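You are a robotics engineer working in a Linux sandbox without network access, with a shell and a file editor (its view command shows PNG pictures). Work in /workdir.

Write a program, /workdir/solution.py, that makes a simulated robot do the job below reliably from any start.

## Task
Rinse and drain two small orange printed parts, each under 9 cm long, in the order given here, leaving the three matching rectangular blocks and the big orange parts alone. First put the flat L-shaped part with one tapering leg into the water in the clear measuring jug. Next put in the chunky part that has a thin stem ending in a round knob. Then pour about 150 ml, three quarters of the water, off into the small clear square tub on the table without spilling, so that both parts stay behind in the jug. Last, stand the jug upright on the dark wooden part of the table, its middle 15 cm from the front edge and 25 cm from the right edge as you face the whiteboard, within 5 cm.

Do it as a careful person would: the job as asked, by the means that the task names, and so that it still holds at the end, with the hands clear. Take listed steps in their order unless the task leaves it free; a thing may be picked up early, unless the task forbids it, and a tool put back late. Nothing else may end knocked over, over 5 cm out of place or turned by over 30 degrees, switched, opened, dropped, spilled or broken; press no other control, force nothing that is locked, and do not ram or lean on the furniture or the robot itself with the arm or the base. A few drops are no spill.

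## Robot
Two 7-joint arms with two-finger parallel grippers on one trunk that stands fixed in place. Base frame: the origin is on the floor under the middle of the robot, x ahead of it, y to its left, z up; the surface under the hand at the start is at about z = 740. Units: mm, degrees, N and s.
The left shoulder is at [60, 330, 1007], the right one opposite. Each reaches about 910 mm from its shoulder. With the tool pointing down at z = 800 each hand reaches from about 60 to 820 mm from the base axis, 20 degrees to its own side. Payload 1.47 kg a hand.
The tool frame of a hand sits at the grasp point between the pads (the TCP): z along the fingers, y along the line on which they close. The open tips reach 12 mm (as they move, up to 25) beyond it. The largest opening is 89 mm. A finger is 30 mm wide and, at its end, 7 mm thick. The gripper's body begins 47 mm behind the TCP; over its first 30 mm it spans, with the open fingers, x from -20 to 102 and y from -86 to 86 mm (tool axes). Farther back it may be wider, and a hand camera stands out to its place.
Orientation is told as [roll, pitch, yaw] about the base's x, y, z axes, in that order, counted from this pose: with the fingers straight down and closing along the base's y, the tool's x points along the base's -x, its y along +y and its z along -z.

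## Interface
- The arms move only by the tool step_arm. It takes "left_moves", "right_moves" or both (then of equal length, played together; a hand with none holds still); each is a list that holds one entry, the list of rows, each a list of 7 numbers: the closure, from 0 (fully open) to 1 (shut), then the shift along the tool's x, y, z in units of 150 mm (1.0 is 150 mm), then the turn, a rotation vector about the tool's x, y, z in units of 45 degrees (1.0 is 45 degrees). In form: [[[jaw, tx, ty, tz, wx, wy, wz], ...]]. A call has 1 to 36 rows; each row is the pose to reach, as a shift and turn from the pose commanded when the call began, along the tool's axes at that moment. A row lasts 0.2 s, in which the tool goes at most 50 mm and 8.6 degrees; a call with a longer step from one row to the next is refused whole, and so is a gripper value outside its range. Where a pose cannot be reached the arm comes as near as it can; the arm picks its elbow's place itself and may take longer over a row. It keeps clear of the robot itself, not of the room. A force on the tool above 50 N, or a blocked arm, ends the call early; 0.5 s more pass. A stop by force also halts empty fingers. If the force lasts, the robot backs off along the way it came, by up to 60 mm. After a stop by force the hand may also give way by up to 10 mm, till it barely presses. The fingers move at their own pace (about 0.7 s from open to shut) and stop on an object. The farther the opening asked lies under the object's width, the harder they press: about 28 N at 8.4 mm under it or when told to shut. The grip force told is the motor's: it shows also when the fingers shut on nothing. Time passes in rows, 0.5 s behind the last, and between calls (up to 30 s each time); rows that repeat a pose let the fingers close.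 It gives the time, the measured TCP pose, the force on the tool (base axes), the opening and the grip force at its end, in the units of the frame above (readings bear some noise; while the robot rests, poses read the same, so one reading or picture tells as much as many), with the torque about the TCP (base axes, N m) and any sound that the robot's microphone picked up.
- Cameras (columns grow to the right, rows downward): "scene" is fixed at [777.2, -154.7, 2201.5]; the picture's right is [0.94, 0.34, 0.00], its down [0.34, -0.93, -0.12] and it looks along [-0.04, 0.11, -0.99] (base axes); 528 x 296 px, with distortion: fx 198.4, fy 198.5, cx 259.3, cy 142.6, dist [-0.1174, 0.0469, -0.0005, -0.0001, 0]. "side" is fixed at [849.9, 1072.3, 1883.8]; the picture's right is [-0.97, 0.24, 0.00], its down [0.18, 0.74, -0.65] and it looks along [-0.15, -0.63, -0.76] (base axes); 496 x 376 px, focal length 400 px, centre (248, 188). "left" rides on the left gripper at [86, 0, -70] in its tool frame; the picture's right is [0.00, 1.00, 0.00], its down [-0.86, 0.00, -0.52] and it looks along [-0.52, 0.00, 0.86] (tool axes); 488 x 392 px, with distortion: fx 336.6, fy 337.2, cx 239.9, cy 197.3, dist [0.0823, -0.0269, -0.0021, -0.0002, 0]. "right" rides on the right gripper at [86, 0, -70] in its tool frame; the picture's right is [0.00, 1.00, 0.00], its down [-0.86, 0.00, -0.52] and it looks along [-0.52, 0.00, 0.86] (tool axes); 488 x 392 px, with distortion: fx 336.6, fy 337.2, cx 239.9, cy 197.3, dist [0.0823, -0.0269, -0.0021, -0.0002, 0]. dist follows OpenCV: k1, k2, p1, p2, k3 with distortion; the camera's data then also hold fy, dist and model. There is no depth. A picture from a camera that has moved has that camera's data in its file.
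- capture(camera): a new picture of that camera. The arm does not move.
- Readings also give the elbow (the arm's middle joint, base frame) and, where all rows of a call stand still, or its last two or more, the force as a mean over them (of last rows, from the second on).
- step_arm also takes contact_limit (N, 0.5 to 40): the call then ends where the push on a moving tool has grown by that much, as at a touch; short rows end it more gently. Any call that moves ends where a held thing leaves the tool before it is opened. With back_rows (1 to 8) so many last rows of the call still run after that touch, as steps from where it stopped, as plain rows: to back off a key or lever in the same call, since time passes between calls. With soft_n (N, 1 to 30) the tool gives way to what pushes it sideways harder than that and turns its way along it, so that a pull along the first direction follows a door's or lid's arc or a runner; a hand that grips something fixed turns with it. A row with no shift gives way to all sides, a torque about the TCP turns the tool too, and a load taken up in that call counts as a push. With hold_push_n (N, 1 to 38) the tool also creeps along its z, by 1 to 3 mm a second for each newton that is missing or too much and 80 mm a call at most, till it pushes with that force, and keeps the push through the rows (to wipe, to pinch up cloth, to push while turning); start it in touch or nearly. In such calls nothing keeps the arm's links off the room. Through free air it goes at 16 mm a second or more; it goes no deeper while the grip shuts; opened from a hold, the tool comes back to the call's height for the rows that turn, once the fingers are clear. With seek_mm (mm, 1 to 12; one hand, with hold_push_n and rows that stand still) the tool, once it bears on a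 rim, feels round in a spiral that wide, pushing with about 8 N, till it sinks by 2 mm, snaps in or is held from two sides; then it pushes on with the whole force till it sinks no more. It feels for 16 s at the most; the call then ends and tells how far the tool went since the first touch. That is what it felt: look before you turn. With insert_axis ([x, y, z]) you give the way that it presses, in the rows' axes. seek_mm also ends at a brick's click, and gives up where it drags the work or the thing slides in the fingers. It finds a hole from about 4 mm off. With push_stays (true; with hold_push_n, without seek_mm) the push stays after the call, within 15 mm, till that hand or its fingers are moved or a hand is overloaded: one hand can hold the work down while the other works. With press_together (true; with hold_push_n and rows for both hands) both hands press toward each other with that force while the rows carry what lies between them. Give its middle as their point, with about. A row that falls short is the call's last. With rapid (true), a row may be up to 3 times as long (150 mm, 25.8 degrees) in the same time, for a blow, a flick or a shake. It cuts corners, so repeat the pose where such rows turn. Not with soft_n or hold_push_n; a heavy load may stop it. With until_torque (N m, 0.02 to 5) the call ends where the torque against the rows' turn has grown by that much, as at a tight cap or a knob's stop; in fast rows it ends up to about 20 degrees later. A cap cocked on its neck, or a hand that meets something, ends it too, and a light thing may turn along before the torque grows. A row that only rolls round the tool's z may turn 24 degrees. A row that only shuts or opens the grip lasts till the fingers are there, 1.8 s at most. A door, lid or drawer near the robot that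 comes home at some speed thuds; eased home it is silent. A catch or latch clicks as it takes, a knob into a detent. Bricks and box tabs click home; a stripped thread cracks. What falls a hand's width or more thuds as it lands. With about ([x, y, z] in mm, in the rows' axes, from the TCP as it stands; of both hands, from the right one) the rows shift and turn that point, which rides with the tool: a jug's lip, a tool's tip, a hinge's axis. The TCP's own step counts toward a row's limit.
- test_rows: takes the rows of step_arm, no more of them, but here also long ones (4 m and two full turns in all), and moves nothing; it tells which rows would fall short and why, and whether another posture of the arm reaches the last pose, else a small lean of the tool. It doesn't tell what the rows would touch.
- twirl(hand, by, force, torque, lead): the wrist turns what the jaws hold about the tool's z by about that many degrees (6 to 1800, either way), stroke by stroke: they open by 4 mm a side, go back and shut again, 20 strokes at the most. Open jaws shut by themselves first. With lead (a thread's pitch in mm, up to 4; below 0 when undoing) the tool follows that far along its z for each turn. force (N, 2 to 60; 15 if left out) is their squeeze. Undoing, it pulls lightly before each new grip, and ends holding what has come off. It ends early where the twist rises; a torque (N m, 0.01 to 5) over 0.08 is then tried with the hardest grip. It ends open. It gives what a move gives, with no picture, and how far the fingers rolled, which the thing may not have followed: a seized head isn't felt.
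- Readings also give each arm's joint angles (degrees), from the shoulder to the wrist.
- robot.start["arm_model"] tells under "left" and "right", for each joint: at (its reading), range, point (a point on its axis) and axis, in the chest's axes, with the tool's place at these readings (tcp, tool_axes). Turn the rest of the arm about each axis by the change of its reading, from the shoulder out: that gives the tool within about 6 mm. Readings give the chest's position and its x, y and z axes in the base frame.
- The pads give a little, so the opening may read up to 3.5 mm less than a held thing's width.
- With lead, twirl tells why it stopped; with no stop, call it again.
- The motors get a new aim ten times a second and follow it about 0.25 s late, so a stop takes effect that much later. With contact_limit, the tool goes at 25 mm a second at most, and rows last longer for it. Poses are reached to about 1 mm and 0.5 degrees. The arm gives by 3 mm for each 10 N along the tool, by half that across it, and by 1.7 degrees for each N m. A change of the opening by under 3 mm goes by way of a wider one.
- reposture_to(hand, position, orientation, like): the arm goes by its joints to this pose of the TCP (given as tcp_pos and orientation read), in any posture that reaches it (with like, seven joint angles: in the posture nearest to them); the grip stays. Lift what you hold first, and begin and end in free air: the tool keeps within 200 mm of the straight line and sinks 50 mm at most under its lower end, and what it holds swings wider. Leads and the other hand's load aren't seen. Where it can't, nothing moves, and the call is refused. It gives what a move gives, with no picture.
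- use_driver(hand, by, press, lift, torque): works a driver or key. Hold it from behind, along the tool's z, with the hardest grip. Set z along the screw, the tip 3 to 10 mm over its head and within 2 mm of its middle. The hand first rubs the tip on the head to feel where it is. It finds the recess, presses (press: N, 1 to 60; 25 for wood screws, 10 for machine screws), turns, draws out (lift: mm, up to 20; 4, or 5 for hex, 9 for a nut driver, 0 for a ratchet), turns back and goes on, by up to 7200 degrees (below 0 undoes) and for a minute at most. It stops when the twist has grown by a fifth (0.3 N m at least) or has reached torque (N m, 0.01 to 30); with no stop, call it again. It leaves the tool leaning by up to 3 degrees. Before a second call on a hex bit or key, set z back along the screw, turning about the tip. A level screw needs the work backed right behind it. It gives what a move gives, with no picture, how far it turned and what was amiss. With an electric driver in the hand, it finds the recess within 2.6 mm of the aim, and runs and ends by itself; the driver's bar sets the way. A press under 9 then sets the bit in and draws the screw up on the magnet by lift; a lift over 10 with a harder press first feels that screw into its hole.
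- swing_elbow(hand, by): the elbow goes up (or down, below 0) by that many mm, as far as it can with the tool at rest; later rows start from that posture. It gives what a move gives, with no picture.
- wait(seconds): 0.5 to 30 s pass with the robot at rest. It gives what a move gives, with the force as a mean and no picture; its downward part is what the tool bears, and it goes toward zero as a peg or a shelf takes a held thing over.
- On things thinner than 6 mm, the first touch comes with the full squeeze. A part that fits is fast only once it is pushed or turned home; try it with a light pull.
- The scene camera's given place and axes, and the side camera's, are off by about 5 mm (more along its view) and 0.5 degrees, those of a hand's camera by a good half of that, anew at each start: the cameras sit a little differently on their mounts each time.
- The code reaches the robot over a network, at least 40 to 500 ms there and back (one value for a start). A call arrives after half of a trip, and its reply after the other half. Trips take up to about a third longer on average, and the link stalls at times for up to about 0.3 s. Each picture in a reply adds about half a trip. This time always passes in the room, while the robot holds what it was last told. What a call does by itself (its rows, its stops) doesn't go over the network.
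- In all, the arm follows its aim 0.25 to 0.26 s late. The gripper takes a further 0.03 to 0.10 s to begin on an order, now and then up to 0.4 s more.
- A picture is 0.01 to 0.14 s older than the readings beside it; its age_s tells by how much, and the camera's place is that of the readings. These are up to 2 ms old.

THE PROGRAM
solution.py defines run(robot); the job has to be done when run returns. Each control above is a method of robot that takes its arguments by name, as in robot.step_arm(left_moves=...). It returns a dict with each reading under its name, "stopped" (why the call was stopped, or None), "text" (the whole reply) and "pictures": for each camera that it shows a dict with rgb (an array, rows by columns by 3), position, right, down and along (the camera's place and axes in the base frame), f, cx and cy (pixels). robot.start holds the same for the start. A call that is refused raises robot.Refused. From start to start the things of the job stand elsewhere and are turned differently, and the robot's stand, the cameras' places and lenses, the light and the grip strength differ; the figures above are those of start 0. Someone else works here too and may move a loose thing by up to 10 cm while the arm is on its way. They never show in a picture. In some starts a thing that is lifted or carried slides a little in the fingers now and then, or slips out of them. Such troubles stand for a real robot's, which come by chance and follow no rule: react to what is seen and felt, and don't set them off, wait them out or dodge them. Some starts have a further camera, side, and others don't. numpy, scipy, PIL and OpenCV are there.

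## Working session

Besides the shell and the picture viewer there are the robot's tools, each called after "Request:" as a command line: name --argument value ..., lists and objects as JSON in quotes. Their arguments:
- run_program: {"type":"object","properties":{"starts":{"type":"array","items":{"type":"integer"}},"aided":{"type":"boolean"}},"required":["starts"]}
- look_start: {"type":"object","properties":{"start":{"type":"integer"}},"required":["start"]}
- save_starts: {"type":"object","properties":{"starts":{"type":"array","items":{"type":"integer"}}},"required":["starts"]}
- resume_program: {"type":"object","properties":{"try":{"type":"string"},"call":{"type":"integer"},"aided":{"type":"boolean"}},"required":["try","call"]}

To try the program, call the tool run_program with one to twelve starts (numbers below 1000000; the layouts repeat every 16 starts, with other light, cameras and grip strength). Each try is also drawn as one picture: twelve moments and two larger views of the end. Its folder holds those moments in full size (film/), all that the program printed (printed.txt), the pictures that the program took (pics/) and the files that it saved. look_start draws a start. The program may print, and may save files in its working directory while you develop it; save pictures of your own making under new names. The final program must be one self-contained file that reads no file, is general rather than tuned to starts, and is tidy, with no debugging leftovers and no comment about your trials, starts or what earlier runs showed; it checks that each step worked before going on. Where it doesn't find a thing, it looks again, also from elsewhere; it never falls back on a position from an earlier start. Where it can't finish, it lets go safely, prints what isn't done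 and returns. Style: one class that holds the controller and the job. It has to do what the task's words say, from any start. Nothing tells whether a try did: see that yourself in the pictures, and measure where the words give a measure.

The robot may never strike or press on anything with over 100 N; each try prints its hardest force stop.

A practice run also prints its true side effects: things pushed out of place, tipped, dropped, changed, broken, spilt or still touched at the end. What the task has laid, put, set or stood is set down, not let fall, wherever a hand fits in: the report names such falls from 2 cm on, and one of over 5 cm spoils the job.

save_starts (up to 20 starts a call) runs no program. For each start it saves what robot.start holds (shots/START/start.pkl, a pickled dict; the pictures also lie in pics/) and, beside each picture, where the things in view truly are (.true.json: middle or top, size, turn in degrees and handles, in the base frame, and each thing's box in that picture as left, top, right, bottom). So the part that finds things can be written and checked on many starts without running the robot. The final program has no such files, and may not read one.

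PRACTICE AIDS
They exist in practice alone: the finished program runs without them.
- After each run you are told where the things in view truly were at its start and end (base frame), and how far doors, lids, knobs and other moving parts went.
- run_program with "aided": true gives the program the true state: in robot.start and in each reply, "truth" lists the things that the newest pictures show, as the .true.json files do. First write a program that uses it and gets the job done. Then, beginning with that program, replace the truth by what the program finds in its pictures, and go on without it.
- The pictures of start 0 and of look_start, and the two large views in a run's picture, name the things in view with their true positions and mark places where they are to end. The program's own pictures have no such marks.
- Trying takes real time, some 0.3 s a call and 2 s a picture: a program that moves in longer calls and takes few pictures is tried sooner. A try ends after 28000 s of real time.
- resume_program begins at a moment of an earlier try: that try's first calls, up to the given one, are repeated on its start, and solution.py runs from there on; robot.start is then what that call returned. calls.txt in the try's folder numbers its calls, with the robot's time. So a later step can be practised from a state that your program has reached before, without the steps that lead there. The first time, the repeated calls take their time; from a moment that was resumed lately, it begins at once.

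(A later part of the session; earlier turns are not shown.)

```bash
cd /workdir && cat src/g_jug.py
```

```text
    # ------------------------------------------------------------------ planning the jug's ways

    def plan_carry(self, hand, grip, joints, start, ending):
        """Ways to carry the jug from start, with each turn about the vertical, the easiest first.

        ending gives a cost and the last poses for the spout's azimuth.
        A way is its cost, its path and the last posture.
        """
        swings, costs, paths = np.arange(-260, 261, 20), [], []
        for swing in swings:
            cost, last = ending(heading(start[:3, 1]) - 90 + swing)
            line = carrying_path(start, last[0], swing)
            crosses = min(apart(pose, self.tub) for pose in line[1:-1]) < 142
            costs.append(cost + abs(swing) / 900 + 0.6 * crosses)
            paths.append([start, *(shift(crosses * HOP * UP) @ line), *last])
        ends, strain = self.track(hand, np.tile(joints, (len(swings), 1)), np.array(paths) @ grip)
        return sorted(zip(costs + strain + 2 * (strain > 1), paths, ends), key=lambda way: way[0])

    def plan_standing(self, hand, grip, joints, start, place):
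        """The cost and the path of the easiest way to stand the jug at a place, its handle off the tub.

        A place is an x and a y, and may add the azimuth toward which the spout should roughly point.
        """
        def ending(azimuth):
            end = standing(*place[:2], azimuth) @ shift(-JUG_MIDDLE)
            crowded = apart(end @ shift([-85, 0, 0]), self.tub) < 85 or apart(end, self.tub) < 115
            askew = sum(max(0, abs(wrap(azimuth - wish)) - 45) for wish in place[2:])
            return 10 * crowded + askew / 30, [lifted(end), end]

        return self.plan_carry(hand, grip, joints, start, ending)[0][:2]

    def plan_pour(self, hand, grip, joints, start, place):
        """The cost and the path of the easiest way to the tub that allows pouring and going on to a place.

        It is better if the jug stays over the dark wood, where it shows well.
        """
        def ending(azimuth):
            poses = [pouring_pose(self.tub, azimuth, tilt) for tilt in (*tilts, *tilts[-2::-1])]
            return max(0, abs(wrap(azimuth)) - 110) / 250, poses

        tilts = np.linspace(CARRY_TILT, LIKELY_TILT, 6)
        ways = self.plan_carry(hand, grip, joints, start, ending)[:3]
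        return cheapest((cost if cost > 2 else max(cost, self.plan_standing(hand, grip, end, path[-1], place)[0]),
                         path[:2 - 2 * len(tilts)]) for cost, path, end in ways)

    def ways_to_take_jug(self):
        """The ways to grip and lift the jug, as cost, strain, hand, grip, first posture and last posture."""
        for hand, (cost, lean, point) in itertools.product(HANDS, HANDLE_GRIPS):
            grip = tool_pose(point, 180, -lean)
            before = self.jug @ grip @ shift([0, 0, -70])
            path = np.array([[self.raised(hand, before), before, self.jug @ grip, lifted(self.jug) @ grip]])
            joints, strains = (a[0] for a in self.postures(hand, [before]))
            joints = joints[np.argsort(strains)][:np.sum(strains < 1)]
            for n, posture in enumerate(joints):
                if all(np.abs(posture - earlier).max() > 25 for earlier in joints[:n]):
                    end, strain = self.track(hand, posture[None], path)
                    if strain[0] < 1:
                        yield cost, strain[0], hand, grip, posture, end[0]

    def plan_hold(self, plan_on, places):
        """The first of the places to which plan_on leads, and the easiest hold for that.

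        Gives the place, the hand, the grip and the posture, or None.
        """
        ways = list(self.ways_to_take_jug())
        for place in places:
            holds = []
            for cost, strain, hand, grip, posture, end in ways:
                worst = max(strain, plan_on(hand, grip, end, lifted(self.jug), place)[0])
                if worst < 2:
                    holds.append((cost + worst, place, hand, grip, posture))
            if holds:
                return cheapest(holds)[1:]
        return None

    def handover_place(self, goal):
        """A place for the jug off the tub, in front of the robot and with the handle where both hands reach it."""
        tub_y = self.tub[1, 3]
        return goal[0] + 10, tub_y - np.copysign(max(190, abs(tub_y)), tub_y), 180

    # ------------------------------------------------------------------ holding the jug

    def take_jug(self, hand, grip, joints):
        """Grips the jug's handle and lifts it. Tells whether the hand bears it."""
        grasp, self.grip = self.jug @ grip, grip
        if not (self.go(hand, grasp @ shift([0, 0, -70]), joints) and self.jug_is_still_there(hand)):
            return False
        self.set_opening(hand, HANDLE_OPENING)
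        if self.feel(hand, [grasp]) is None and abs(self.set_opening(hand, 0) - HANDLE_WIDTH) < 3.5:
            seen = find_grip(self.look(hand), self.pose(hand), grip)[1]
            self.first_grip = grip, (seen if slide(grip, seen) < MOST_SLIDE else grip)
            self.move(hand, [shift(15 * UP) @ grasp], speed=20.0)
            if self.weigh(hand, 1.5) > 1.2 and self.carry(hand, [lifted(self.jug)], speed=80.0):
                return True
            self.lower_jug(hand, self.jug)
        self.leave_jug(hand)
        return False

    def held_jug(self, hand):
        return self.pose(hand) @ np.linalg.inv(self.grip)

    def grip_is_firm(self, hand):
        """Looks how the jug hangs in the hand and notes it. Tells whether it still sits about as it was taken."""
        if not self.holds_something(hand):
            return False
        taken, seen_then = self.first_grip
        support, seen = find_grip(self.look(hand), self.pose(hand), taken)
        firm = slide(seen_then, seen) < MOST_SLIDE
        if support < 0.3:
            return self.heed("grip", firm)
        self.grip = taken @ np.linalg.inv(seen_then) @ seen
        return firm

    def carry(self, hand, path, speed=120.0):
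        """Takes the held jug through poses. Tells whether it got there."""
        if not self.holds_something(hand) or self.move(hand, np.array(path) @ self.grip, speed, spin=28.0):
            return False
        return self.holds_something(hand)

    def lower_jug(self, hand, pose):
        """Rights the held jug over a standing pose and lowers it to a touch. Tells whether it is on the table."""
        for height, speed in ((30, 25.0), (15, 25.0), (-30, 12.0), (-30, 12.0)):
            self.grip_is_firm(hand)
            if self.holds_something(hand):
                self.feel(hand, [shift(height * UP) @ pose @ self.grip], speed)
            if not self.holds_something(hand):
                self.jug_has_fallen = True
                return False
            if height < 0 and apply(self.held_jug(hand), JUG["bodies"][0])[:, 2].min() < TABLE_Z + 18:
                return True
        return False

    def leave_jug(self, hand):
        self.set_opening(hand, HANDLE_OPENING)
        self.move(hand, [self.pose(hand) @ shift([0, 0, -60])], speed=60.0)
        self.set_opening(hand, FULL_OPENING)

    def stand_jug(self, hand, places):
        """Sets the held jug down at the first of the places where that works, or else where it is, and lets go.

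        A place that strains the arm is tried last. Tells whether the jug was on the table when the fingers opened.
        """
        set_down = False
        for most, place in itertools.product((3.3, 10), places):
            cost, path = self.plan_standing(hand, self.grip, self.joints(hand), self.held_jug(hand), place)
            if cost < most and self.carry(hand, path[1:-1]):
                set_down = self.lower_jug(hand, path[-1])
                if set_down:
                    break
                self.carry(hand, [path[-2]])
        set_down = set_down or self.lower_jug(hand, beneath(self.held_jug(hand)))
        self.jug = beneath(self.held_jug(hand))
        self.leave_jug(hand)
        return set_down

    def move_jug(self, places):
        """Takes the measured jug to the first of the places that a hand can reach. Tells whether it was set down."""
        hold = self.plan_hold(self.plan_standing, places)
        if hold is None:
            raise RuntimeError("no hand can take the jug by its handle")
        place, hand, grip, joints = hold
        return self.take_jug(hand, grip, joints) and self.stand_jug(hand, [place, middle_of(self.jug)])

    # ------------------------------------------------------------------ pouring

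    def tip(self, hand, azimuth, tilt, rate):
        """Tips the jug about its lip. Tells whether it got to that tilt."""
        now = tilt_of(self.held_jug(hand))
        tilts = np.linspace(now, tilt, int(abs(tilt - now) / 3) + 2)
        path = [pouring_pose(self.tub, azimuth, at) @ self.grip for at in tilts]
        return self.holds_something(hand) and self.feel(hand, path, spin=rate) is None

    def bring_to_tub(self, hand, next_place):
        """Carries the jug to the tub, tips it short of pouring and weighs it. Gives the spout's azimuth or None."""
        for attempt in range(4):
            sightings = ranked(self.sight_tub())
            if sightings and all(apart(pose, self.tub) > 10 for _, pose in sightings):
                self.tub, self.alarms["tub"] = sightings[0][1], 0
            if (attempt and not sightings) or not self.grip_is_firm(hand):
                return None
            cost, path = self.plan_pour(hand, self.grip, self.joints(hand), self.held_jug(hand), next_place)
            if cost > 10 or not self.carry(hand, path[1:]) or not self.grip_is_firm(hand):
                return None
            azimuth = heading(path[-1][:3, 0])
            if self.tub_is_still_there():
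                if self.tip(hand, azimuth, DRY_TILT, 10.0):
                    self.drained_weight = self.drained_weight or self.weigh(hand, 20.0) - POUR_ML * NEWTON_PER_ML
                    if self.tub_is_still_there():
                        return azimuth
                self.tip(hand, azimuth, CARRY_TILT, 12.0)
            self.carry(hand, path[-2::-1])
        return None

    def pour(self, hand, next_place):
        """Pours into the tub in steps, weighing the jug after each. Tells whether no more is to be poured."""
        azimuth = self.bring_to_tub(hand, next_place)
        if azimuth is None:
            return False
        tilt = DRY_TILT
        for _ in range(14):
            if self.to_pour < 7 or not self.grip_is_firm(hand):
                break
            tilt = max(FIRST_TILT, tilt_of(self.held_jug(hand)) + np.clip(self.to_pour / ML_PER_DEGREE, 1, 4))
            if tilt > MOST_TILT or not self.tip(hand, azimuth, tilt, 2.5):
                break
            self.weigh(hand, 2.0)
            weight = self.weigh(hand, 12.0)
            if self.holds_something(hand):
                self.to_pour = (weight - self.drained_weight) / NEWTON_PER_ML
        self.tip(hand, azimuth, CARRY_TILT, 12.0)
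        return self.to_pour < POUR_TOLERANCE or tilt > MOST_TILT

    def drain(self, goal):
        """Pours the water off into the tub and sets the jug down, at the goal if the same hand reaches that.

        A jug that no hand can pour from is moved first. Tells whether it was set down at the end.
        """
        self.jug_in_the_way = False
        for _ in range(9):
            self.tub = self.locate(TUB, self.tub)[0]
            self.measure_jug()
            hold = self.plan_hold(self.plan_pour, [goal, self.handover_place(goal)])
            if hold is None:
                self.move_jug([self.handover_place(goal)])
                continue
            place, hand, grip, joints = hold
            self.watch_tub(hand)
            if self.take_jug(hand, grip, joints):
                if self.pour(hand, place):
                    return self.stand_jug(hand, [place, middle_of(self.jug)])
                self.stand_jug(hand, [middle_of(self.jug), place])
        raise RuntimeError("the water could not be poured off")
```

```bash
cd /workdir && cat src/a_head.py && cat src/b_see.py
```

```text
"""Rinse two printed parts in a measuring jug, pour most of the water off and stand the jug aside.

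Lengths are in mm, angles in degrees and forces in N. A pose is a 4 x 4 matrix in the base frame.
"""
import itertools

import cv2
import numpy as np
from scipy.optimize import minimize
from scipy.spatial import ConvexHull
from scipy.spatial.transform import Rotation

# The job.
POUR_ML = 150.0
POUR_TOLERANCE = 20.0
NEWTON_PER_ML = 0.00981
GOAL_FROM_CORNER = (150.0, 250.0, 0.0)

# The room.
TABLE_Z = 740.0
TRAVEL_Z = 1010.0                       # the tool crosses the table at this height or above
TABLE_AREA = ((200, -700), (1000, 800))
WOOD_AREA = ((240, -600), (660, 700))
UP = np.array([0.0, 0.0, 1.0])

# The hands. Places are in the tool frame.
HANDS = ("left", "right")
ZERO_ORIENTATION = np.diag([-1.0, 1.0, -1.0])
CAMERA_PLACE = np.array([86.0, 0.0, -70.0])
CAMERA_AXES = np.array([[0.0, 1.0, 0.0], [-0.855, 0.0, -0.518], [-0.518, 0.0, 0.855]])
FULL_OPENING = 89.0
TOUCH = 4.0                             # a careful move ends at this force
HAND_BALLS = np.array([[0, 30, 5, 22], [0, -30, 5, 22], [0, 45, -40, 32], [0, -45, -40, 32], [0, 0, -90, 52],
                       [0, 0, -150, 50], [0, 0, -210, 50], [80, 25, -75, 32], [80, -25, -75, 32]], float)

# Views, as the hand, its camera's place and the place on the table that it looks at.
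WOOD_VIEWS = (("left", (520, 170, 1340), (420, 150)), ("right", (520, -130, 1340), (420, -110)),
              ("left", (520, 420, 1340), (420, 420)), ("right", (520, -380, 1340), (420, -380)))
BENCH_VIEWS = (("left", (520, 340, 1230), (690, 330)), ("right", (540, -180, 1230), (730, -130)),
               ("left", (620, 130, 1280), (760, 100)), ("left", (560, 560, 1280), (720, 600)),
               ("right", (540, -400, 1280), (720, -400)))
CORNER_VIEWS = (("right", (470, -500, 1280), (350, -500)), ("right", (450, -680, 1280), (330, -700)),
                ("right", (520, -330, 1280), (400, -320)))
# Where an idle hand's camera waits, what it looks at, and the azimuth of its picture's top.
RESTING_VIEWS = {"left": ((430, 560, 1230), (430, 220, TABLE_Z), 20),
                 "right": ((430, -560, 1230), (430, -140, TABLE_Z), -20)}

# The jug, from the middle of its foot, with x toward the spout.
JUG_HEIGHT = 145.0
JUG_LIP = np.array([72.0, 0.0, JUG_HEIGHT])
JUG_MIDDLE = np.array([-7.0, 0.0, 0.0])  # between the middle of its foot and that of its outline
RELEASE_Z = TABLE_Z + 121               # the knuckles stay just over the rim
HANDLE_WIDTH = 21.5
HANDLE_OPENING = 72.0
# Grips on the handle that brace the fingers' edges against the wall, as cost, lean and place.
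HANDLE_GRIPS = ((0.0, 8, (-69, 0, 124)), (0.1, 15, (-72, 0, 125)), (0.1, 3, (-67, 0, 124)), (0.3, 25, (-76, 0, 126)))
MOST_SLIDE = 25.0                       # the jug is gripped anew once its lip has moved this far in the hand
LIFT = 55.0                             # the jug is carried low, so that it would land on its foot
CARRY_TILT = 20.0                       # carried a little tipped, it twists the grip less
HOP = 80.0                              # it is raised by this much where it has to cross the tub
DRY_TILT = 50.0                         # no water leaves the jug yet
FIRST_TILT = 68.0                       # about half of the pour is out
LIKELY_TILT = 81.0                      # the arm must be able to tip this far
MOST_TILT = 88.0
ML_PER_DEGREE = 11.0                    # about this much water leaves for each further degree of tilt
TUB_HEIGHT = 85.0

LIKENESS = 0.8                          # a patch must be this like a part to be taken for it


def unit(vector):
    vector = np.asarray(vector, float)
    return vector / np.linalg.norm(vector)


def turn(axis, degrees):
    """The pose that only turns, about "x", "y" or "z"."""
    pose = np.eye(4)
    pose[:3, :3] = Rotation.from_euler(axis, degrees, degrees=True).as_matrix()
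    return pose


def shift(vector):
    """The pose that only shifts."""
    pose = np.eye(4)
    pose[:len(vector), 3] = vector
    return pose


def standing(x, y, yaw):
    """The pose of a thing that stands on the table."""
    return shift([x, y, TABLE_Z]) @ turn("z", yaw)


def apply(pose, points):
    return np.asarray(points, float) @ pose[:3, :3].T + pose[:3, 3]


def heading(vector):
    return float(np.degrees(np.arctan2(vector[1], vector[0])))


def wrap(degrees):
    return (degrees + 180.0) % 360.0 - 180.0


def apart(a, b):
    """The distance between two poses as seen from above."""
    return float(np.linalg.norm(a[:2, 3] - b[:2, 3]))


def gap(a, b):
    """The distance and the angle between two poses."""
    cosine = (np.trace(a[:3, :3].T @ b[:3, :3]) - 1) / 2
    return float(np.linalg.norm(a[:3, 3] - b[:3, 3])), float(np.degrees(np.arccos(np.clip(cosine, -1, 1))))


def blend(a, b, share):
    """The pose that share of the straight way from a to b."""
    twist = Rotation.from_matrix(a[:3, :3].T @ b[:3, :3]).as_rotvec()
    pose = shift(a[:3, 3] + share * (b[:3, 3] - a[:3, 3]))
    pose[:3, :3] = a[:3, :3] @ Rotation.from_rotvec(share * twist).as_matrix()
    return pose


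def around(pose, reach):
    """The corners of a square of the table round a pose."""
    return pose[:2, 3] - reach, pose[:2, 3] + reach


def tool_pose(place, azimuth, lean=0.0):
    """Fingers down, then leaned toward the azimuth, with the hand camera on that side."""
    return shift(place) @ turn("z", azimuth) @ turn("y", -lean) @ turn("x", 180)


def viewing_pose(eye, target, azimuth):
    """The tool pose whose camera looks from eye at target, the picture's top toward the azimuth."""
    along = unit(np.subtract(target, eye))
    right = unit(np.cross(along, turn("z", azimuth)[:3, 0]))
    axes = np.column_stack([right, np.cross(along, right), along])
    pose = np.eye(4)
    pose[:3, :3] = Rotation.from_matrix(axes @ CAMERA_AXES).as_matrix()
    pose[:3, 3] = eye - pose[:3, :3] @ CAMERA_PLACE
    return pose


def tilt_of(pose):
    return float(np.degrees(np.arccos(min(1.0, pose[2, 2]))))


def middle_of(jug):
    return apply(jug, JUG_MIDDLE)[:2]


def beneath(jug):
    """The pose in which the jug would stand under one in which it is carried."""
    return standing(*jug[:2, 3], heading(jug[:3, 1]) - 90)


def lifted(jug):
    """The pose in which the jug is carried, over one in which it stands."""
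    return shift(LIFT * UP) @ jug @ turn("y", CARRY_TILT)


def slide(a, b):
    """How far the jug's lip moves in the hand between two grips."""
    return float(np.linalg.norm(apply(np.linalg.inv(a), JUG_LIP) - apply(np.linalg.inv(b), JUG_LIP)))


def pouring_pose(tub, azimuth, tilt):
    """The jug tipped toward the azimuth, its lip over the tub and as low as its wall allows."""
    short = np.interp(tilt, [CARRY_TILT, 45], [42, 8])
    height = np.interp(tilt, [CARRY_TILT, 45, 55, 62, 75], [82, 62, 42, 33, 28])
    over = shift(tub[:3, 3] + UP * (TUB_HEIGHT + height)) @ turn("z", azimuth)
    return over @ shift([-short, 0, 0]) @ turn("y", tilt) @ shift(-JUG_LIP)


def carrying_path(start, end, swing, steps=8):
    """Jug poses from start to end, turning by swing about the vertical."""
    unturned = shift(end[:3, 3]) @ turn("z", -swing) @ shift(-end[:3, 3]) @ end
    path = []
    for share in np.linspace(0, 1, steps + 1):
        pose = blend(start, unturned, share)
        pose[:3, :3] = turn("z", share * swing)[:3, :3] @ pose[:3, :3]
        path.append(pose)
    return path


def sample(image, pixels, outside=0.0):
    """The image's values at an array of pixels."""
    places = pixels.reshape(-1, pixels.shape[-2], 2).astype(np.float32)
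    return cv2.remap(image, places, None, cv2.INTER_LINEAR, borderValue=outside).reshape(pixels.shape[:-1])


def flatten(picture, image, pose, half, step):
    """A square of the image laid on the xy plane of a pose, with rows along x and columns along y."""
    span = np.arange(-half, half + step / 2, step)
    x, y = np.meshgrid(span, span, indexing="ij")
    return sample(image, project(picture, apply(pose, np.stack([x, y, 0 * x], -1))))


def log_colours(picture, blur):
    return np.log(cv2.GaussianBlur(picture["rgb"].astype(np.float32), (0, 0), blur) + 6)


def climb(score, sizes):
    """The values near zero at which a score is highest, and that score."""
    simplex = np.vstack([np.zeros(len(sizes)), np.diag(sizes)])
    found = minimize(lambda values: -score(values), simplex[0], method="Nelder-Mead",
                     options=dict(initial_simplex=simplex, xatol=0.15, fatol=1e-3, maxfev=100 * len(sizes)))
    return found.x, -found.fun


def nudge(pose, values):
    """The pose shifted in x and y and turned about the vertical."""
    return shift(pose[:3, 3] + [values[0], values[1], 0]) @ turn("z", values[2]) @ shift(-pose[:3, 3]) @ pose


def find_corner(picture):
    """The contrast and the pose of the table's front right corner: the floor is redder than the dark wood."""
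    colours = log_colours(picture, 1.0)
    redness = colours[..., 0] - colours[..., 2]
    centre = on_level(picture, (picture["cx"], picture["cy"]), TABLE_Z)

    def mean(flat, x0, x1, y0, y1):
        box = cv2.blur(flat, ((y1 - y0) // 2, (x1 - x0) // 2), anchor=(0, 0), borderType=cv2.BORDER_CONSTANT)
        return np.roll(box, (-x0 // 2, -y0 // 2), (0, 1))

    found = []
    for yaw in np.arange(-12, 12.1, 1.0):
        frame = standing(*centre[:2], yaw)
        flat = flatten(picture, redness, frame, 330, 2.0)
        seen = mean(flatten(picture, np.ones_like(redness), frame, 330, 2.0), -24, 160, -20, 34) > 0.99
        side = np.clip(mean(flat, 0, 6, -6, 0) - mean(flat, 0, 6, 0, 6), -0.4, 0.4)
        front = np.clip(mean(flat, -10, 0, 0, 4) - mean(flat, 0, 10, 0, 4), -0.4, 0.4)
        side, front, beyond = mean(side, 0, 220, 0, 2), mean(front, 0, 2, 4, 34), mean(side, -26, -8, 0, 2)
        contrast = seen * (np.minimum(side, 1.5 * front - np.abs(beyond)) + side)
        cell = np.unravel_index(np.argmax(contrast), contrast.shape)
        found.append((contrast[cell], frame @ shift(2.0 * np.array(cell) - 331)))
    return max(found, key=lambda match: match[0])


def silhouette(picture, bodies, pose, spacing):
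    """Points on the outline of joined convex bodies, and the outline's outward normals in the picture."""
    placed = [apply(pose, body) for body in bodies]
    pixels = [project(picture, body).astype(np.float32) for body in placed]
    hulls = [cv2.convexHull(flat, returnPoints=False)[:, 0] for flat in pixels]
    points, normals = [], []
    for n, (body, flat, hull) in enumerate(zip(placed, pixels, hulls)):
        loop = np.r_[hull, hull[0]]
        sides = np.diff(flat[loop], axis=0)
        lengths = np.linalg.norm(sides, axis=1) + 1e-6
        ends, count = np.r_[0, np.cumsum(lengths)], int(lengths.sum() / spacing) + 1
        at = np.interp((np.arange(count) + 0.5) / count * ends[-1], ends, np.arange(len(loop)))
        side, share = at.astype(int), at[:, None] % 1
        on_hull = body[loop[side]] * (1 - share) + body[loop[side + 1]] * share
        outward = sides[side][:, ::-1] * [1, -1] / lengths[side, None]
        probes = project(picture, on_hull) + 1.5 * outward
        free = np.ones(len(at), bool)
        for other in set(range(len(bodies))) - {n}:
            corners = pixels[other][hulls[other]]
            edges, to_probe = np.roll(corners, -1, 0) - corners, probes[:, None] - corners
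            free &= (edges[:, 0] * to_probe[..., 1] - edges[:, 1] * to_probe[..., 0]).min(1) < 0
        points.append(on_hull[free])
        normals.append(outward[free])
    return np.concatenate(points), np.concatenate(normals)


def softened(picture, figure, place, blur):
    """The figure blurred by about so many mm at a place, and that blur in pixels."""
    pixels = float(np.clip(blur * picture["f"] / np.linalg.norm(place - picture["position"]), 0.8, 6))
    return cv2.GaussianBlur(figure, (0, 0), pixels), pixels


def edge_support(picture, figure, blur, points, normals):
    """The share of an outline at which the figure is brighter inside than outside."""
    pixels = project(picture, points)
    step = sample(figure, pixels - 1.4 * blur * normals, np.nan) - sample(figure, pixels + 1.4 * blur * normals, np.nan)
    return np.maximum(np.nan_to_num(step / (np.abs(step) + 0.15)), -0.2).mean(-1)


def fit_outline(picture, figure, bodies, pose, blurs=(3.0, 1.2), sizes=(1.3, 1.3, 2)):
    """Fits the outline of bodies to the figure. Gives the support and the pose."""
    def support(values):
        return edge_support(picture, soft, pixels, *silhouette(picture, bodies, nudge(pose, values), 2.5 * pixels))

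    for blur in blurs:
        soft, pixels = softened(picture, figure, apply(pose, bodies[0].mean(0)), blur)
        values, best = climb(support, blur * np.array(sizes))
        pose = nudge(pose, values)
    return best, pose


def search_outline(picture, figure, bodies, poses, places):
    """Tries each pose round each place of the table. Gives pairs of support and pose, the best first."""
    offsets = np.array([(x, y, 0) for x in range(-22, 23, 4) for y in range(-22, 23, 4)], float)
    found = []
    for place in places:
        soft, pixels = softened(picture, figure, apply(standing(*place, 0), bodies[0].mean(0)), 3.0)
        for pose in standing(*place, 0) @ np.array(poses):
            points, normals = silhouette(picture, bodies, pose, 3 * pixels)
            support = edge_support(picture, soft, pixels, points + offsets[:, None], normals)
            found.append((support.max(), shift(offsets[support.argmax()]) @ pose))
    return ranked(found)


def ranked(matches):
    return sorted(matches, key=lambda match: -match[0])


def cheapest(choices):
    return min(choices, key=lambda choice: choice[0])


def places_in(picture, low, high):
    """A grid of table places between two corners, as far as the picture shows them."""
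    places = np.array(list(itertools.product(*(np.arange(a + 24, b + 24, 48) for a, b in zip(low, high)))))
    pixels = project(picture, np.column_stack([places, np.full(len(places), TABLE_Z)]))
    return places[np.all((pixels > -10) & (pixels < np.add(picture["rgb"].shape[1::-1], 10)), 1)]


def paleness(picture):
    """A figure in which clear things stand out from the dark wood."""
    return log_colours(picture, 0.5)[..., 2].copy()


def orange(picture, purity=0.5):
    """A figure that is one on orange plastic, which pales where it is brightly lit, and zero elsewhere."""
    red, green, blue = cv2.GaussianBlur(picture["rgb"].astype(np.float32), (0, 0), 0.6).transpose(2, 0, 1)
    warm = (red - blue > np.minimum(purity * red + 12, 80)) & (red - green > np.minimum(0.3 * red, 42))
    return (warm & (green > 0.24 * red)).astype(np.float32)


def covered_by(picture, bodies, pose, margin=0):
    """Which pixels show convex bodies, or lie within a margin in mm round them."""
    figure = np.zeros(picture["rgb"].shape[:2], np.uint8)
    for body in bodies:
        cv2.fillConvexPoly(figure, cv2.convexHull(project(picture, apply(pose, body)).round().astype(np.int32)), 1)
    size = 2 * round(margin * picture["f"] / np.linalg.norm(pose[:3, 3] - picture["position"])) + 1
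    return cv2.dilate(figure, np.ones((size, size), np.uint8)) > 0


def find_vessel(picture, vessel, low, high, expected=()):
    """The best match of an upright vessel between two corners of the table or at expected poses.

    Gives the support and the pose.
    """
    figure, bodies = paleness(picture), vessel["bodies"]
    poses = [turn("z", yaw) for yaw in vessel["search yaws"]]
    fits = [(0.0, None)] + [fit_outline(picture, figure, bodies, pose) for pose in expected]
    for _, pose in search_outline(picture, figure, bodies[:1], poses, places_in(picture, low, high))[:2]:
        pose = fit_outline(picture, figure, bodies[:1], pose, (2.5,))[1]
        soft, pixels = softened(picture, figure, pose[:3, 3], 2.5)
        turned = [pose @ turn("z", yaw) for yaw in vessel["fit yaws"]]
        supports = [edge_support(picture, soft, pixels, *silhouette(picture, bodies, p, 2 * pixels)) for p in turned]
        fits.append(fit_outline(picture, figure, bodies, turned[np.argmax(supports)]))
    return ranked(fits)[0]


def find_part(picture, part, rests, low, high):
    """Matches of a part between two corners of the table, as pairs of likeness and pose, the best first.

    The likeness is one where both the outline and the area agree fully with an orange patch.
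    """
    mask, bodies = orange(picture), part["bodies"]
    places = [place for place in places_in(picture, low, high)
              if flatten(picture, mask, standing(*place, 0) @ shift(10 * UP), 24, 4).mean() > 0.08]
    poses = [turn("z", yaw) @ rest for rest in rests for yaw in range(0, 360, 12)]
    fits, tried = [], []
    for _, pose in search_outline(picture, 0.3 * mask, bodies, poses, places)[:60]:
        if len(tried) < 4 + len(rests) and all(d > 12 or angle > 30 for d, angle in (gap(pose, p) for p in tried)):
            tried.append(pose)
            support, pose = fit_outline(picture, 0.3 * mask, bodies, pose, (2.0, 1.0), sizes=(1.3, 1.3, 3))
            model, patch = covered_by(picture, bodies, pose), covered_by(picture, bodies, pose, 6) & (mask > 0)
            fits.append((0.8 * support + 0.5 * np.sum(model & patch) / max(1, np.sum(model | patch)), pose))
    return ranked(fits)


def find_grip(picture, tool, grip):
    """Matches the held jug, which may have slid and pivoted from a grip. Gives the support and the present grip."""
    def changed(values):
        return grip @ turn("y", -values[3]) @ shift(-values[:3])

    def support(values, blur):
        points, normals = silhouette(picture, JUG["bodies"], tool @ np.linalg.inv(changed(values)), 2 * blur)
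        shown = project(picture, points)[:, 1] < 0.8 * len(picture["rgb"])
        return edge_support(picture, figures[blur], blur, points[shown], normals[shown]) if shown.any() else 0.0

    figures = {blur: cv2.GaussianBlur(paleness(picture), (0, 0), blur) for blur in (5.0, 2.0)}
    guesses = np.array(list(itertools.product((-8, 0, 8), (0,), (0, 10, 20), range(-12, 46, 3))), float)
    fits = []
    for _, values in ranked((support(guess, 5.0), guess) for guess in guesses)[:3]:
        for blur in figures:
            change, best = climb(lambda change: support(values + change, blur), blur * np.array([0.8, 0.5, 0.8, 0.5]))
            values = values + change
        fits.append((best, changed(values)))
    return ranked(fits)[0]


def clutter_round(picture, part, pose):
    """A figure that is one on the dark and the orange things round a part."""
    grey = cv2.GaussianBlur(picture["rgb"].mean(2).astype(np.float32), (0, 0), 0.8)
    ground = np.percentile(flatten(picture, grey, standing(*pose[:2, 3], 0), 60, 3), 60)
    return np.float32(np.maximum(orange(picture), grey < 0.35 * ground) * ~covered_by(picture, part["bodies"], pose, 3))


def orange_in(picture, vessel, radius):
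    """The area in square mm that orange things cover on the water in a vessel."""
    flat = flatten(picture, orange(picture, 0.3), vessel @ shift(35 * UP), radius, 2.0)
    x, y = np.meshgrid(*[np.linspace(-radius, radius, len(flat))] * 2)
    return 4.0 * float(flat[np.hypot(x, y) < radius].sum())
```

```bash
cd /workdir && ./lg.sh 028_start62 | tail -150 | cut -c1-150; cat src/z_dev.py; cat ex8.py
```

```text
12/21 locate the jug (418 -132 -119) area 0
21/34 locate the tub (399 230 41) area 0
25/43 find L (662 214 149) z 748 like 0.96
25/49 pinch plan ('left', '0.37', ([665., 202., 768.]), 'az -61 lean 0 w 24')
72/98 release [ 417. -136. 861.] 23.5 [-0.2, 0.3, 0.0]
77/102 TRUTH gripper finger [425.0, -121.0, 838.0] 120.0 -> [424.0, -122.0, 769.0] 120.0 1
84/119 locate the jug (418 -132 -119) area 2032
93/145 find T (638 -126 12) z 750 like 0.93
93/161 pinch plan ('right', '0.16', ([ 633., -131., 767.]), 'az -75 lean 0 w 46')
151/228 release [ 425. -136. 861.] 45.6 [0.3, -0.4, -0.5]
155/234 TRUTH gripper finger [424.0, -122.0, 768.0] 120.0 -> [411.0, -121.0, 765.0] 102.0 40
155/234 TRUTH pivot arm [416.0, -131.0, 823.0] 59.0 -> [438.0, -127.0, 780.0] 56.0 72
157/239 TRUTH gripper finger [411.0, -121.0, 765.0] 102.0 -> [403.0, -124.0, 768.0] 98.0 22
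157/239 TRUTH pivot arm [438.0, -127.0, 780.0] 56.0 -> [429.0, -132.0, 778.0] 20.0 21
164/254 locate the jug (416 -132 -118) area 4008
173/269 goal [ 378. -271.]
176/275 locate the tub (397 227 41) area 0
182/285 locate the jug (416 -133 -118) area 4008
182/310 hold (([ 378., -271.]), 'left', ([-69., 0., 124.]), ([ 2., 23., 47., 102., -10., 60., 112.])) 25s
197/330 watchers {'right': ([-2., 1., 0.]), 'scene': ([ 3., -1., 0.]), 'side': ([ 3., -5., 0.])}
228/408 grip True (-69 124 9) slide 1 support 0.83 tilt 20.5 true 20
244/505 grip True (-72 129 12) slide 15 support 0.84 tilt 23.0 true 23
253/577 WIDTH 20.9 21.7
253/577 tip az 42 -> 50.0 True [-72. 85. 113. 134. -34. 90. -68.]
274/638 weigh 20.0 3.88 tool [314. 152. 977.] 21.7 [0.03, -0.04, 0.01]
274/649 grip False (-74 133 17) slide 33 support 0.79 tilt 55.5 true 55
283/721 tip az 42 -> 20.0 True [-63. 64. 126. 146. -45. 83. -49.]
283/721 poured False 0 ml
288/775 grip False (-74 134 18) slide 37 support 0.71 tilt 21.1 true 22
295/843 grip False (-74 134 18) slide 37 support 0.78 tilt 0.4 true 0
299/860 grip False (-73 132 18) slide 35 support 0.79 tilt 0.2 true 1
305/875 STOP left [ 370. -172. 871.] [0.6, 0.1, -3.1] w 21.7 21.7  12 (left hand): the force on the tool changed by as much as was asked[]
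305/875 lowered True [ 424. -121. 739.]
305/878 leave ([417.0, -130.0, 813.0], 0)
315/901 locate the tub (397 227 41) area 0
320/909 locate the jug (427 -120 42) area 3522
320/914 hold (([ 378., -271.]), 'left', ([-67., 0., 124.]), ([ 47., 25., 14., 89., -10., 67., -74.])) 5s
320/928 watchers {'right': ([-3., -0., 0.]), 'scene': ([ 3., -2., 0.]), 'side': ([ 1., -8., 0.])}
357/1004 WIDTH 21.1 22.2
357/1041 grip False (-67 149 5) slide 30 support 0.83 tilt 22.1 true 23
357/1041 poured False 0 ml
366/1066 STOP left [ 418. -128. 959.] [0.2, -1.1, -0.5] w 22.2 0.1  5 (left hand): the held thing left the tool[]
366/1067 grip: nothing held
366/1067 lowered False [ 426. -120. 796.]
366/1076 leave ([410.0, -134.0, 812.0], 0)
376/1095 locate the tub (398 227 41) area 0
381/1113 locate the jug (422 -128 25) area 3754
381/1121 hold (([ 378., -271.]), 'left', ([-69., 0., 124.]), ([ 49., 21., 16., 96., -15., 64., -84.])) 8s
381/1137 watchers {'right': ([-2., -0., 0.]), 'scene': ([ 3., -2., 0.]), 'side': ([ 1., -8., 0.])}
422/1223 grip True (-69 124 8) slide 1 support 0.83 tilt 19.7 true 20
434/1265 WIDTH 21.2 22.8
434/1273 grip False (-46 177 -2) slide 38 support 0.41 tilt 10.3 true 54
434/1273 poured False 0 ml
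441/1327 grip False (-53 161 1) slide 28 support 0.37 tilt 23.2 true 63
449/1384 STOP left [ 411. -165. 940.] [0.1, 0.3, -2.3] w 22.8 22.8  18 (left hand): the force on the tool changed by as much as was asked[]
449/1392 grip False (-68 193 5) slide 62 support 0.33 tilt 6.7 true 40
455/1428 grip False (-52 187 2) slide 52 support 0.34 tilt 4.0 true 34
461/1453 STOP left [ 410. -188. 938.] [0.6, -0.1, -2.3] w 22.8 22.8  8 (left hand): the force on the tool changed by as much as was asked[]
461/1453 lowered True [ 419. -126. 754.]
461/1456 leave ([429.0, -169.0, 835.0], 34)
463/1467 TRUTH gripper finger [440.0, -189.0, 790.0] -136.0 -> [457.0, -211.0, 768.0] -117.0 6
463/1467 TRUTH measuring jug [429.0, -169.0, 835.0] -98.0 -> [449.0, -217.0, 812.0] -94.0 0
463/1467 TRUTH pivot arm [430.0, -164.0, 796.0] 118.0 -> [441.0, -192.0, 779.0] 132.0 8
465/1480 TRUTH pivot arm [441.0, -192.0, 779.0] 132.0 -> [437.0, -200.0, 776.0] 147.0 19
470/1491 locate the tub (397 227 41) area 0
479/1506 locate the jug (450 -201 86) area 3897
479/1511 hold (([ 378., -271.]), 'right', ([-72., 0., 125.]), ([-23., -15., 20., 138., 24., 58., 77.])) 5s
491/1527 watchers {'left': ([3., 3., 0.]), 'scene': ([ 3., -3., 0.]), 'side': ([ 4., -6., 0.])}
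521/1607 grip True (-71 128 14) slide 2 support 0.72 tilt 18.9 true 20
533/1656 grip True (-74 129 16) slide 8 support 0.65 tilt 22.1 true 23
541/1699 tip az 146 -> 50.0 True [ 40. 45. 37. 62. -57. 91. 108.]
541/1712 grip True (-71 126 16) slide 3 support 0.49 tilt 49.3 true 51
556/1788 tip az 146 -> 68.0 True [ 54. 48. 28. 61. -69. 99. 115.]
572/1876 weigh 12.0 2.90 tool [464. 184. 982.] 21.1 [0.1, 0.11, -0.02]
572/1883 grip True (-75 128 18) slide 11 support 0.40 tilt 70.2 true 70
579/1908 tip az 146 -> 74.2 True [ 58. 49. 27. 58. -71. 102. 115.]
594/1982 weigh 12.0 2.58 tool [451. 191. 990.] 21.1 [0.03, 0.07, 0.01]
594/1988 grip True (-73 120 20) slide 7 support 0.42 tilt 76.0 true 74
600/2012 tip az 146 -> 77.6 True [ 57. 50. 29. 58. -74. 104. 116.]
616/2045 weigh 12.0 2.59 tool [449. 191. 989.] 21.1 [0.06, 0.11, 0.0]
616/2050 grip True (-75 129 18) slide 12 support 0.40 tilt 75.7 true 75
621/2062 tip az 146 -> 77.4 True [ 59. 51. 28. 57. -75. 105. 116.]
637/2103 weigh 12.0 2.52 tool [443. 196. 993.] 21.1 [0.1, 0.09, 0.02]
637/2107 grip False (-75 129 18) slide 12 support 0.30 tilt 77.4 true 77
648/2139 tip az 146 -> 20.0 True [ 20. 51. 46. 57. -37. 83. 92.]
648/2139 poured True 139 ml
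653/2162 grip True (-73 128 22) slide 22 support 0.75 tilt 24.3 true 25
660/2184 grip True (-72 129 21) slide 19 support 0.73 tilt 1.3 true 0
665/2197 grip True (-71 129 21) slide 19 support 0.67 tilt 0.0 true 2
670/2206 STOP right [ 396. -333. 873.] [0.5, 0.9, -1.2] w 21.8 21.8  8 (right hand): the force on the tool changed by as much as was asked[]
670/2206 lowered True [ 375. -265. 745.]
670/2207 leave ([378.0, -273.0, 814.0], 1)
680/2221 locate the jug (372 -257 106) area 3013
686/2227 locate the tub (396 227 41) area 0


import pickle, time as _time, sys as _sys, traceback as _tb
np.set_printoptions(precision=0, suppress=True, linewidth=170)
def _p(p): return '(%.0f %.0f %.0f)'%(*p[:2,3],heading(p[:3,1])-90 if heading(p[:3,1])>-90 else heading(p[:3,1])+270)
_find_grip=find_grip; _last=[0]
def find_grip(*a):
    r=_find_grip(*a); _last[0]=r[0]; return r
class Dev(JugRinser):
    """Logs and records only."""
    def __init__(s, robot):
        super().__init__(robot); s.shots=[]; s.known={}; s.lines=[]; s.t0=_time.time(); s.note(robot.start)
    def log(s,*a,loud=False):
        line='%.0f/%.0f '%(s.readings['time'],_time.time()-s.t0)+' '.join(str(x) for x in a); s.lines.append(line); open('log.txt','a').write(line+'\n')
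        if loud: print(line)
    def note(s, rep):
        for t in rep.get('truth') or []:
            if t['name'] not in('measuring jug','empty parts tub','printed gripper finger','printed pivot arm'): continue
            o=s.known.get(t['name'])
            if o and np.linalg.norm(np.subtract(o['centre'],t['centre']))>8 and s.closure['left']<1 and s.closure['right']<1: s.log('TRUTH',t['name'],o['centre'],o.get('yaw'),'->',t['centre'],t.get('yaw'),t.get('tilt'))
            s.known[t['name']]=t
    def look(s, cam, tag=None):
        rep=s.robot.capture(camera=cam); s.note(rep); pic=dict(rep['pictures'][cam])
        pic.update(tag=tag or _sys._getframe(1).f_code.co_name, cam=cam, truth=rep.get('truth'), jug=s.jug, tub=s.tub, readings={k:v for k,v in s.readings.items() if k not in('pictures','truth','text','arm_model')})
        s.shots.append(pic); s.log('look',len(s.shots)-1,cam,pic['tag']); return pic
    def dump(s): pickle.dump(s.shots, open('shots.pkl','wb'))
    def step(s, hand, poses, **o):
        w=s.opening(hand); r=super().step(hand,poses,**o); s.note(s.readings); t=s.readings['text']
        snd=[l for l in t.split('\n') if 'sound' in l or 'hear' in l]
        if r or snd: s.log('STOP',hand,s.pose(hand)[:3,3],s.readings[hand+'_force'],'w',w,s.opening(hand),(r or '')[:110],snd)
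        elif len(poses)>1 and s.closure[hand]==1 and abs(w-s.opening(hand))>0.8: s.log('WIDTH',w,s.opening(hand))
        return r
    def move(s, hand, path, *a, **o):
        r=super().move(hand,path,*a,**o)
        if r=='the arm fell short': s.log('SHORT',hand,path[-1][:3,3],s.pose(hand)[:3,3],s.joints(hand),loud=True)
        return r
    def reposture(s,hand,pose,joints):
        r=super().reposture(hand,pose,joints); s.log('reposture',hand,r,s.joints(hand),s.readings['stopped'] or ''); return r
    def locate(s,v,near):
        r=super().locate(v,near); s.log('locate',v['name'],_p(r[0]),'area %.0f'%orange_in(r[1],r[0],56 if v is JUG else 28)); return r
    def find(s,part,near,doubted):
        r=super().find(part,near,doubted); s.log('find',part['name'],_p(r[2]),'z %.0f like %.2f'%(r[2][2,3],r[1]),loud=near is not None); return r
    def plan_pinch(s,*a):
        r=super().plan_pinch(*a); s.log('pinch plan',r and (r[0],'%.2f'%r[2][0],r[2][1][1][:3,3],'az %.0f lean %.0f w %.0f'%(heading(r[2][1][1][:3,0]),np.degrees(np.arccos(min(1,-r[2][1][1][2,2]))),r[2][2]))); return r
    def pinch(s,hand,*a):
        r=super().pinch(hand,*a); s.log('pinched',r,s.opening(hand),loud=not r); return r
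    def release(s,hand,*a):
        s.log('release',s.pose(hand)[:3,3],s.opening(hand),s.readings[hand+'_force'],loud=s.opening(hand)<5 and not a); return super().release(hand,*a)
    def tub_is_still_there(s):
        r=super().tub_is_still_there(); s.log('tub there',r,loud=not r); return r
    def watch_tub(s,hand):
        super().watch_tub(hand); s.log('watchers',s.watchers)
    def jug_is_still_there(s,hand):
        r=super().jug_is_still_there(hand); s.log('still there',r,loud=not r); return r
    def find_goal(s):
        r=super().find_goal(); s.log('goal',r); return r
    def plan_hold(s,*a):
        t=_time.time(); r=super().plan_hold(*a); s.log('hold',r and (np.array(r[0]),r[1],r[2][:3,3],r[3]),'%.0fs'%(_time.time()-t),loud=r is None); return r
    def take_jug(s,*a):
        r=super().take_jug(*a); s.log('take',r,s.opening(a[0]),loud=not r); s.dump(); return r
    def weigh(s,hand,sec):
        w=s.w=super().weigh(hand,sec); s.log('weigh',sec,'%.2f'%w,'tool',s.pose(hand)[:3,3],s.opening(hand),s.readings[hand+'_moment']); return w
    def grip_is_firm(s,hand):
        n=len(s.shots); r=super().grip_is_firm(hand)
        if len(s.shots)==n: s.log('grip: nothing held',loud=True); return r
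        t=[t for t in (s.shots[-1]['truth'] or []) if t['name']=='measuring jug']; s.shots[-1]['grip']=s.grip; s.shots[-1]['tag']='check_grip'
        s.log('grip',r,'(%.0f %.0f %.0f) slide %.0f support %.2f tilt %.1f'%(s.grip[0,3],s.grip[2,3],np.degrees(np.arctan2(s.grip[0,2],-s.grip[2,2])),slide(s.grip,s.first_grip[0]),_last[0],np.degrees(np.arccos(min(1,s.held_jug(hand)[2,2])))),'true',t and t[0].get('tilt'),loud=not r); return r
    def lower_jug(s,hand,pose):
        r=super().lower_jug(hand,pose); s.log('lowered',r,s.held_jug(hand)[:3,3],loud=not r); return r
    def tip(s,hand,az,b,rate):
        r=super().tip(hand,az,b,rate); s.log('tip az %.0f -> %.1f'%(az,b),r,s.joints(hand)); return r
    def pour(s,*a):
        r=super().pour(*a); s.log('poured',r,'%.0f ml'%(150-s.to_pour),loud=True); s.dump(); return r
class Dev2(Dev):
    def leave_jug(s,hand):
        s.look(hand,'leave'); t=[t for t in (s.shots[-1]['truth'] or []) if t['name']=='measuring jug']; s.log('leave',t and (t[0]['centre'],t[0].get('tilt'))); super().leave_jug(hand)
    def tip(s,hand,az,b,rate):
        if b==CARRY_TILT: s.look(s.other(hand),'poured'); s.look(hand,'poured')
        return super().tip(hand,az,b,rate)
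def run(robot):
    c=Dev2(robot)
    try: c.do_job()
    except Exception as e: c.log(_tb.format_exc()); print('CRASH',repr(e))
    c.dump()
```

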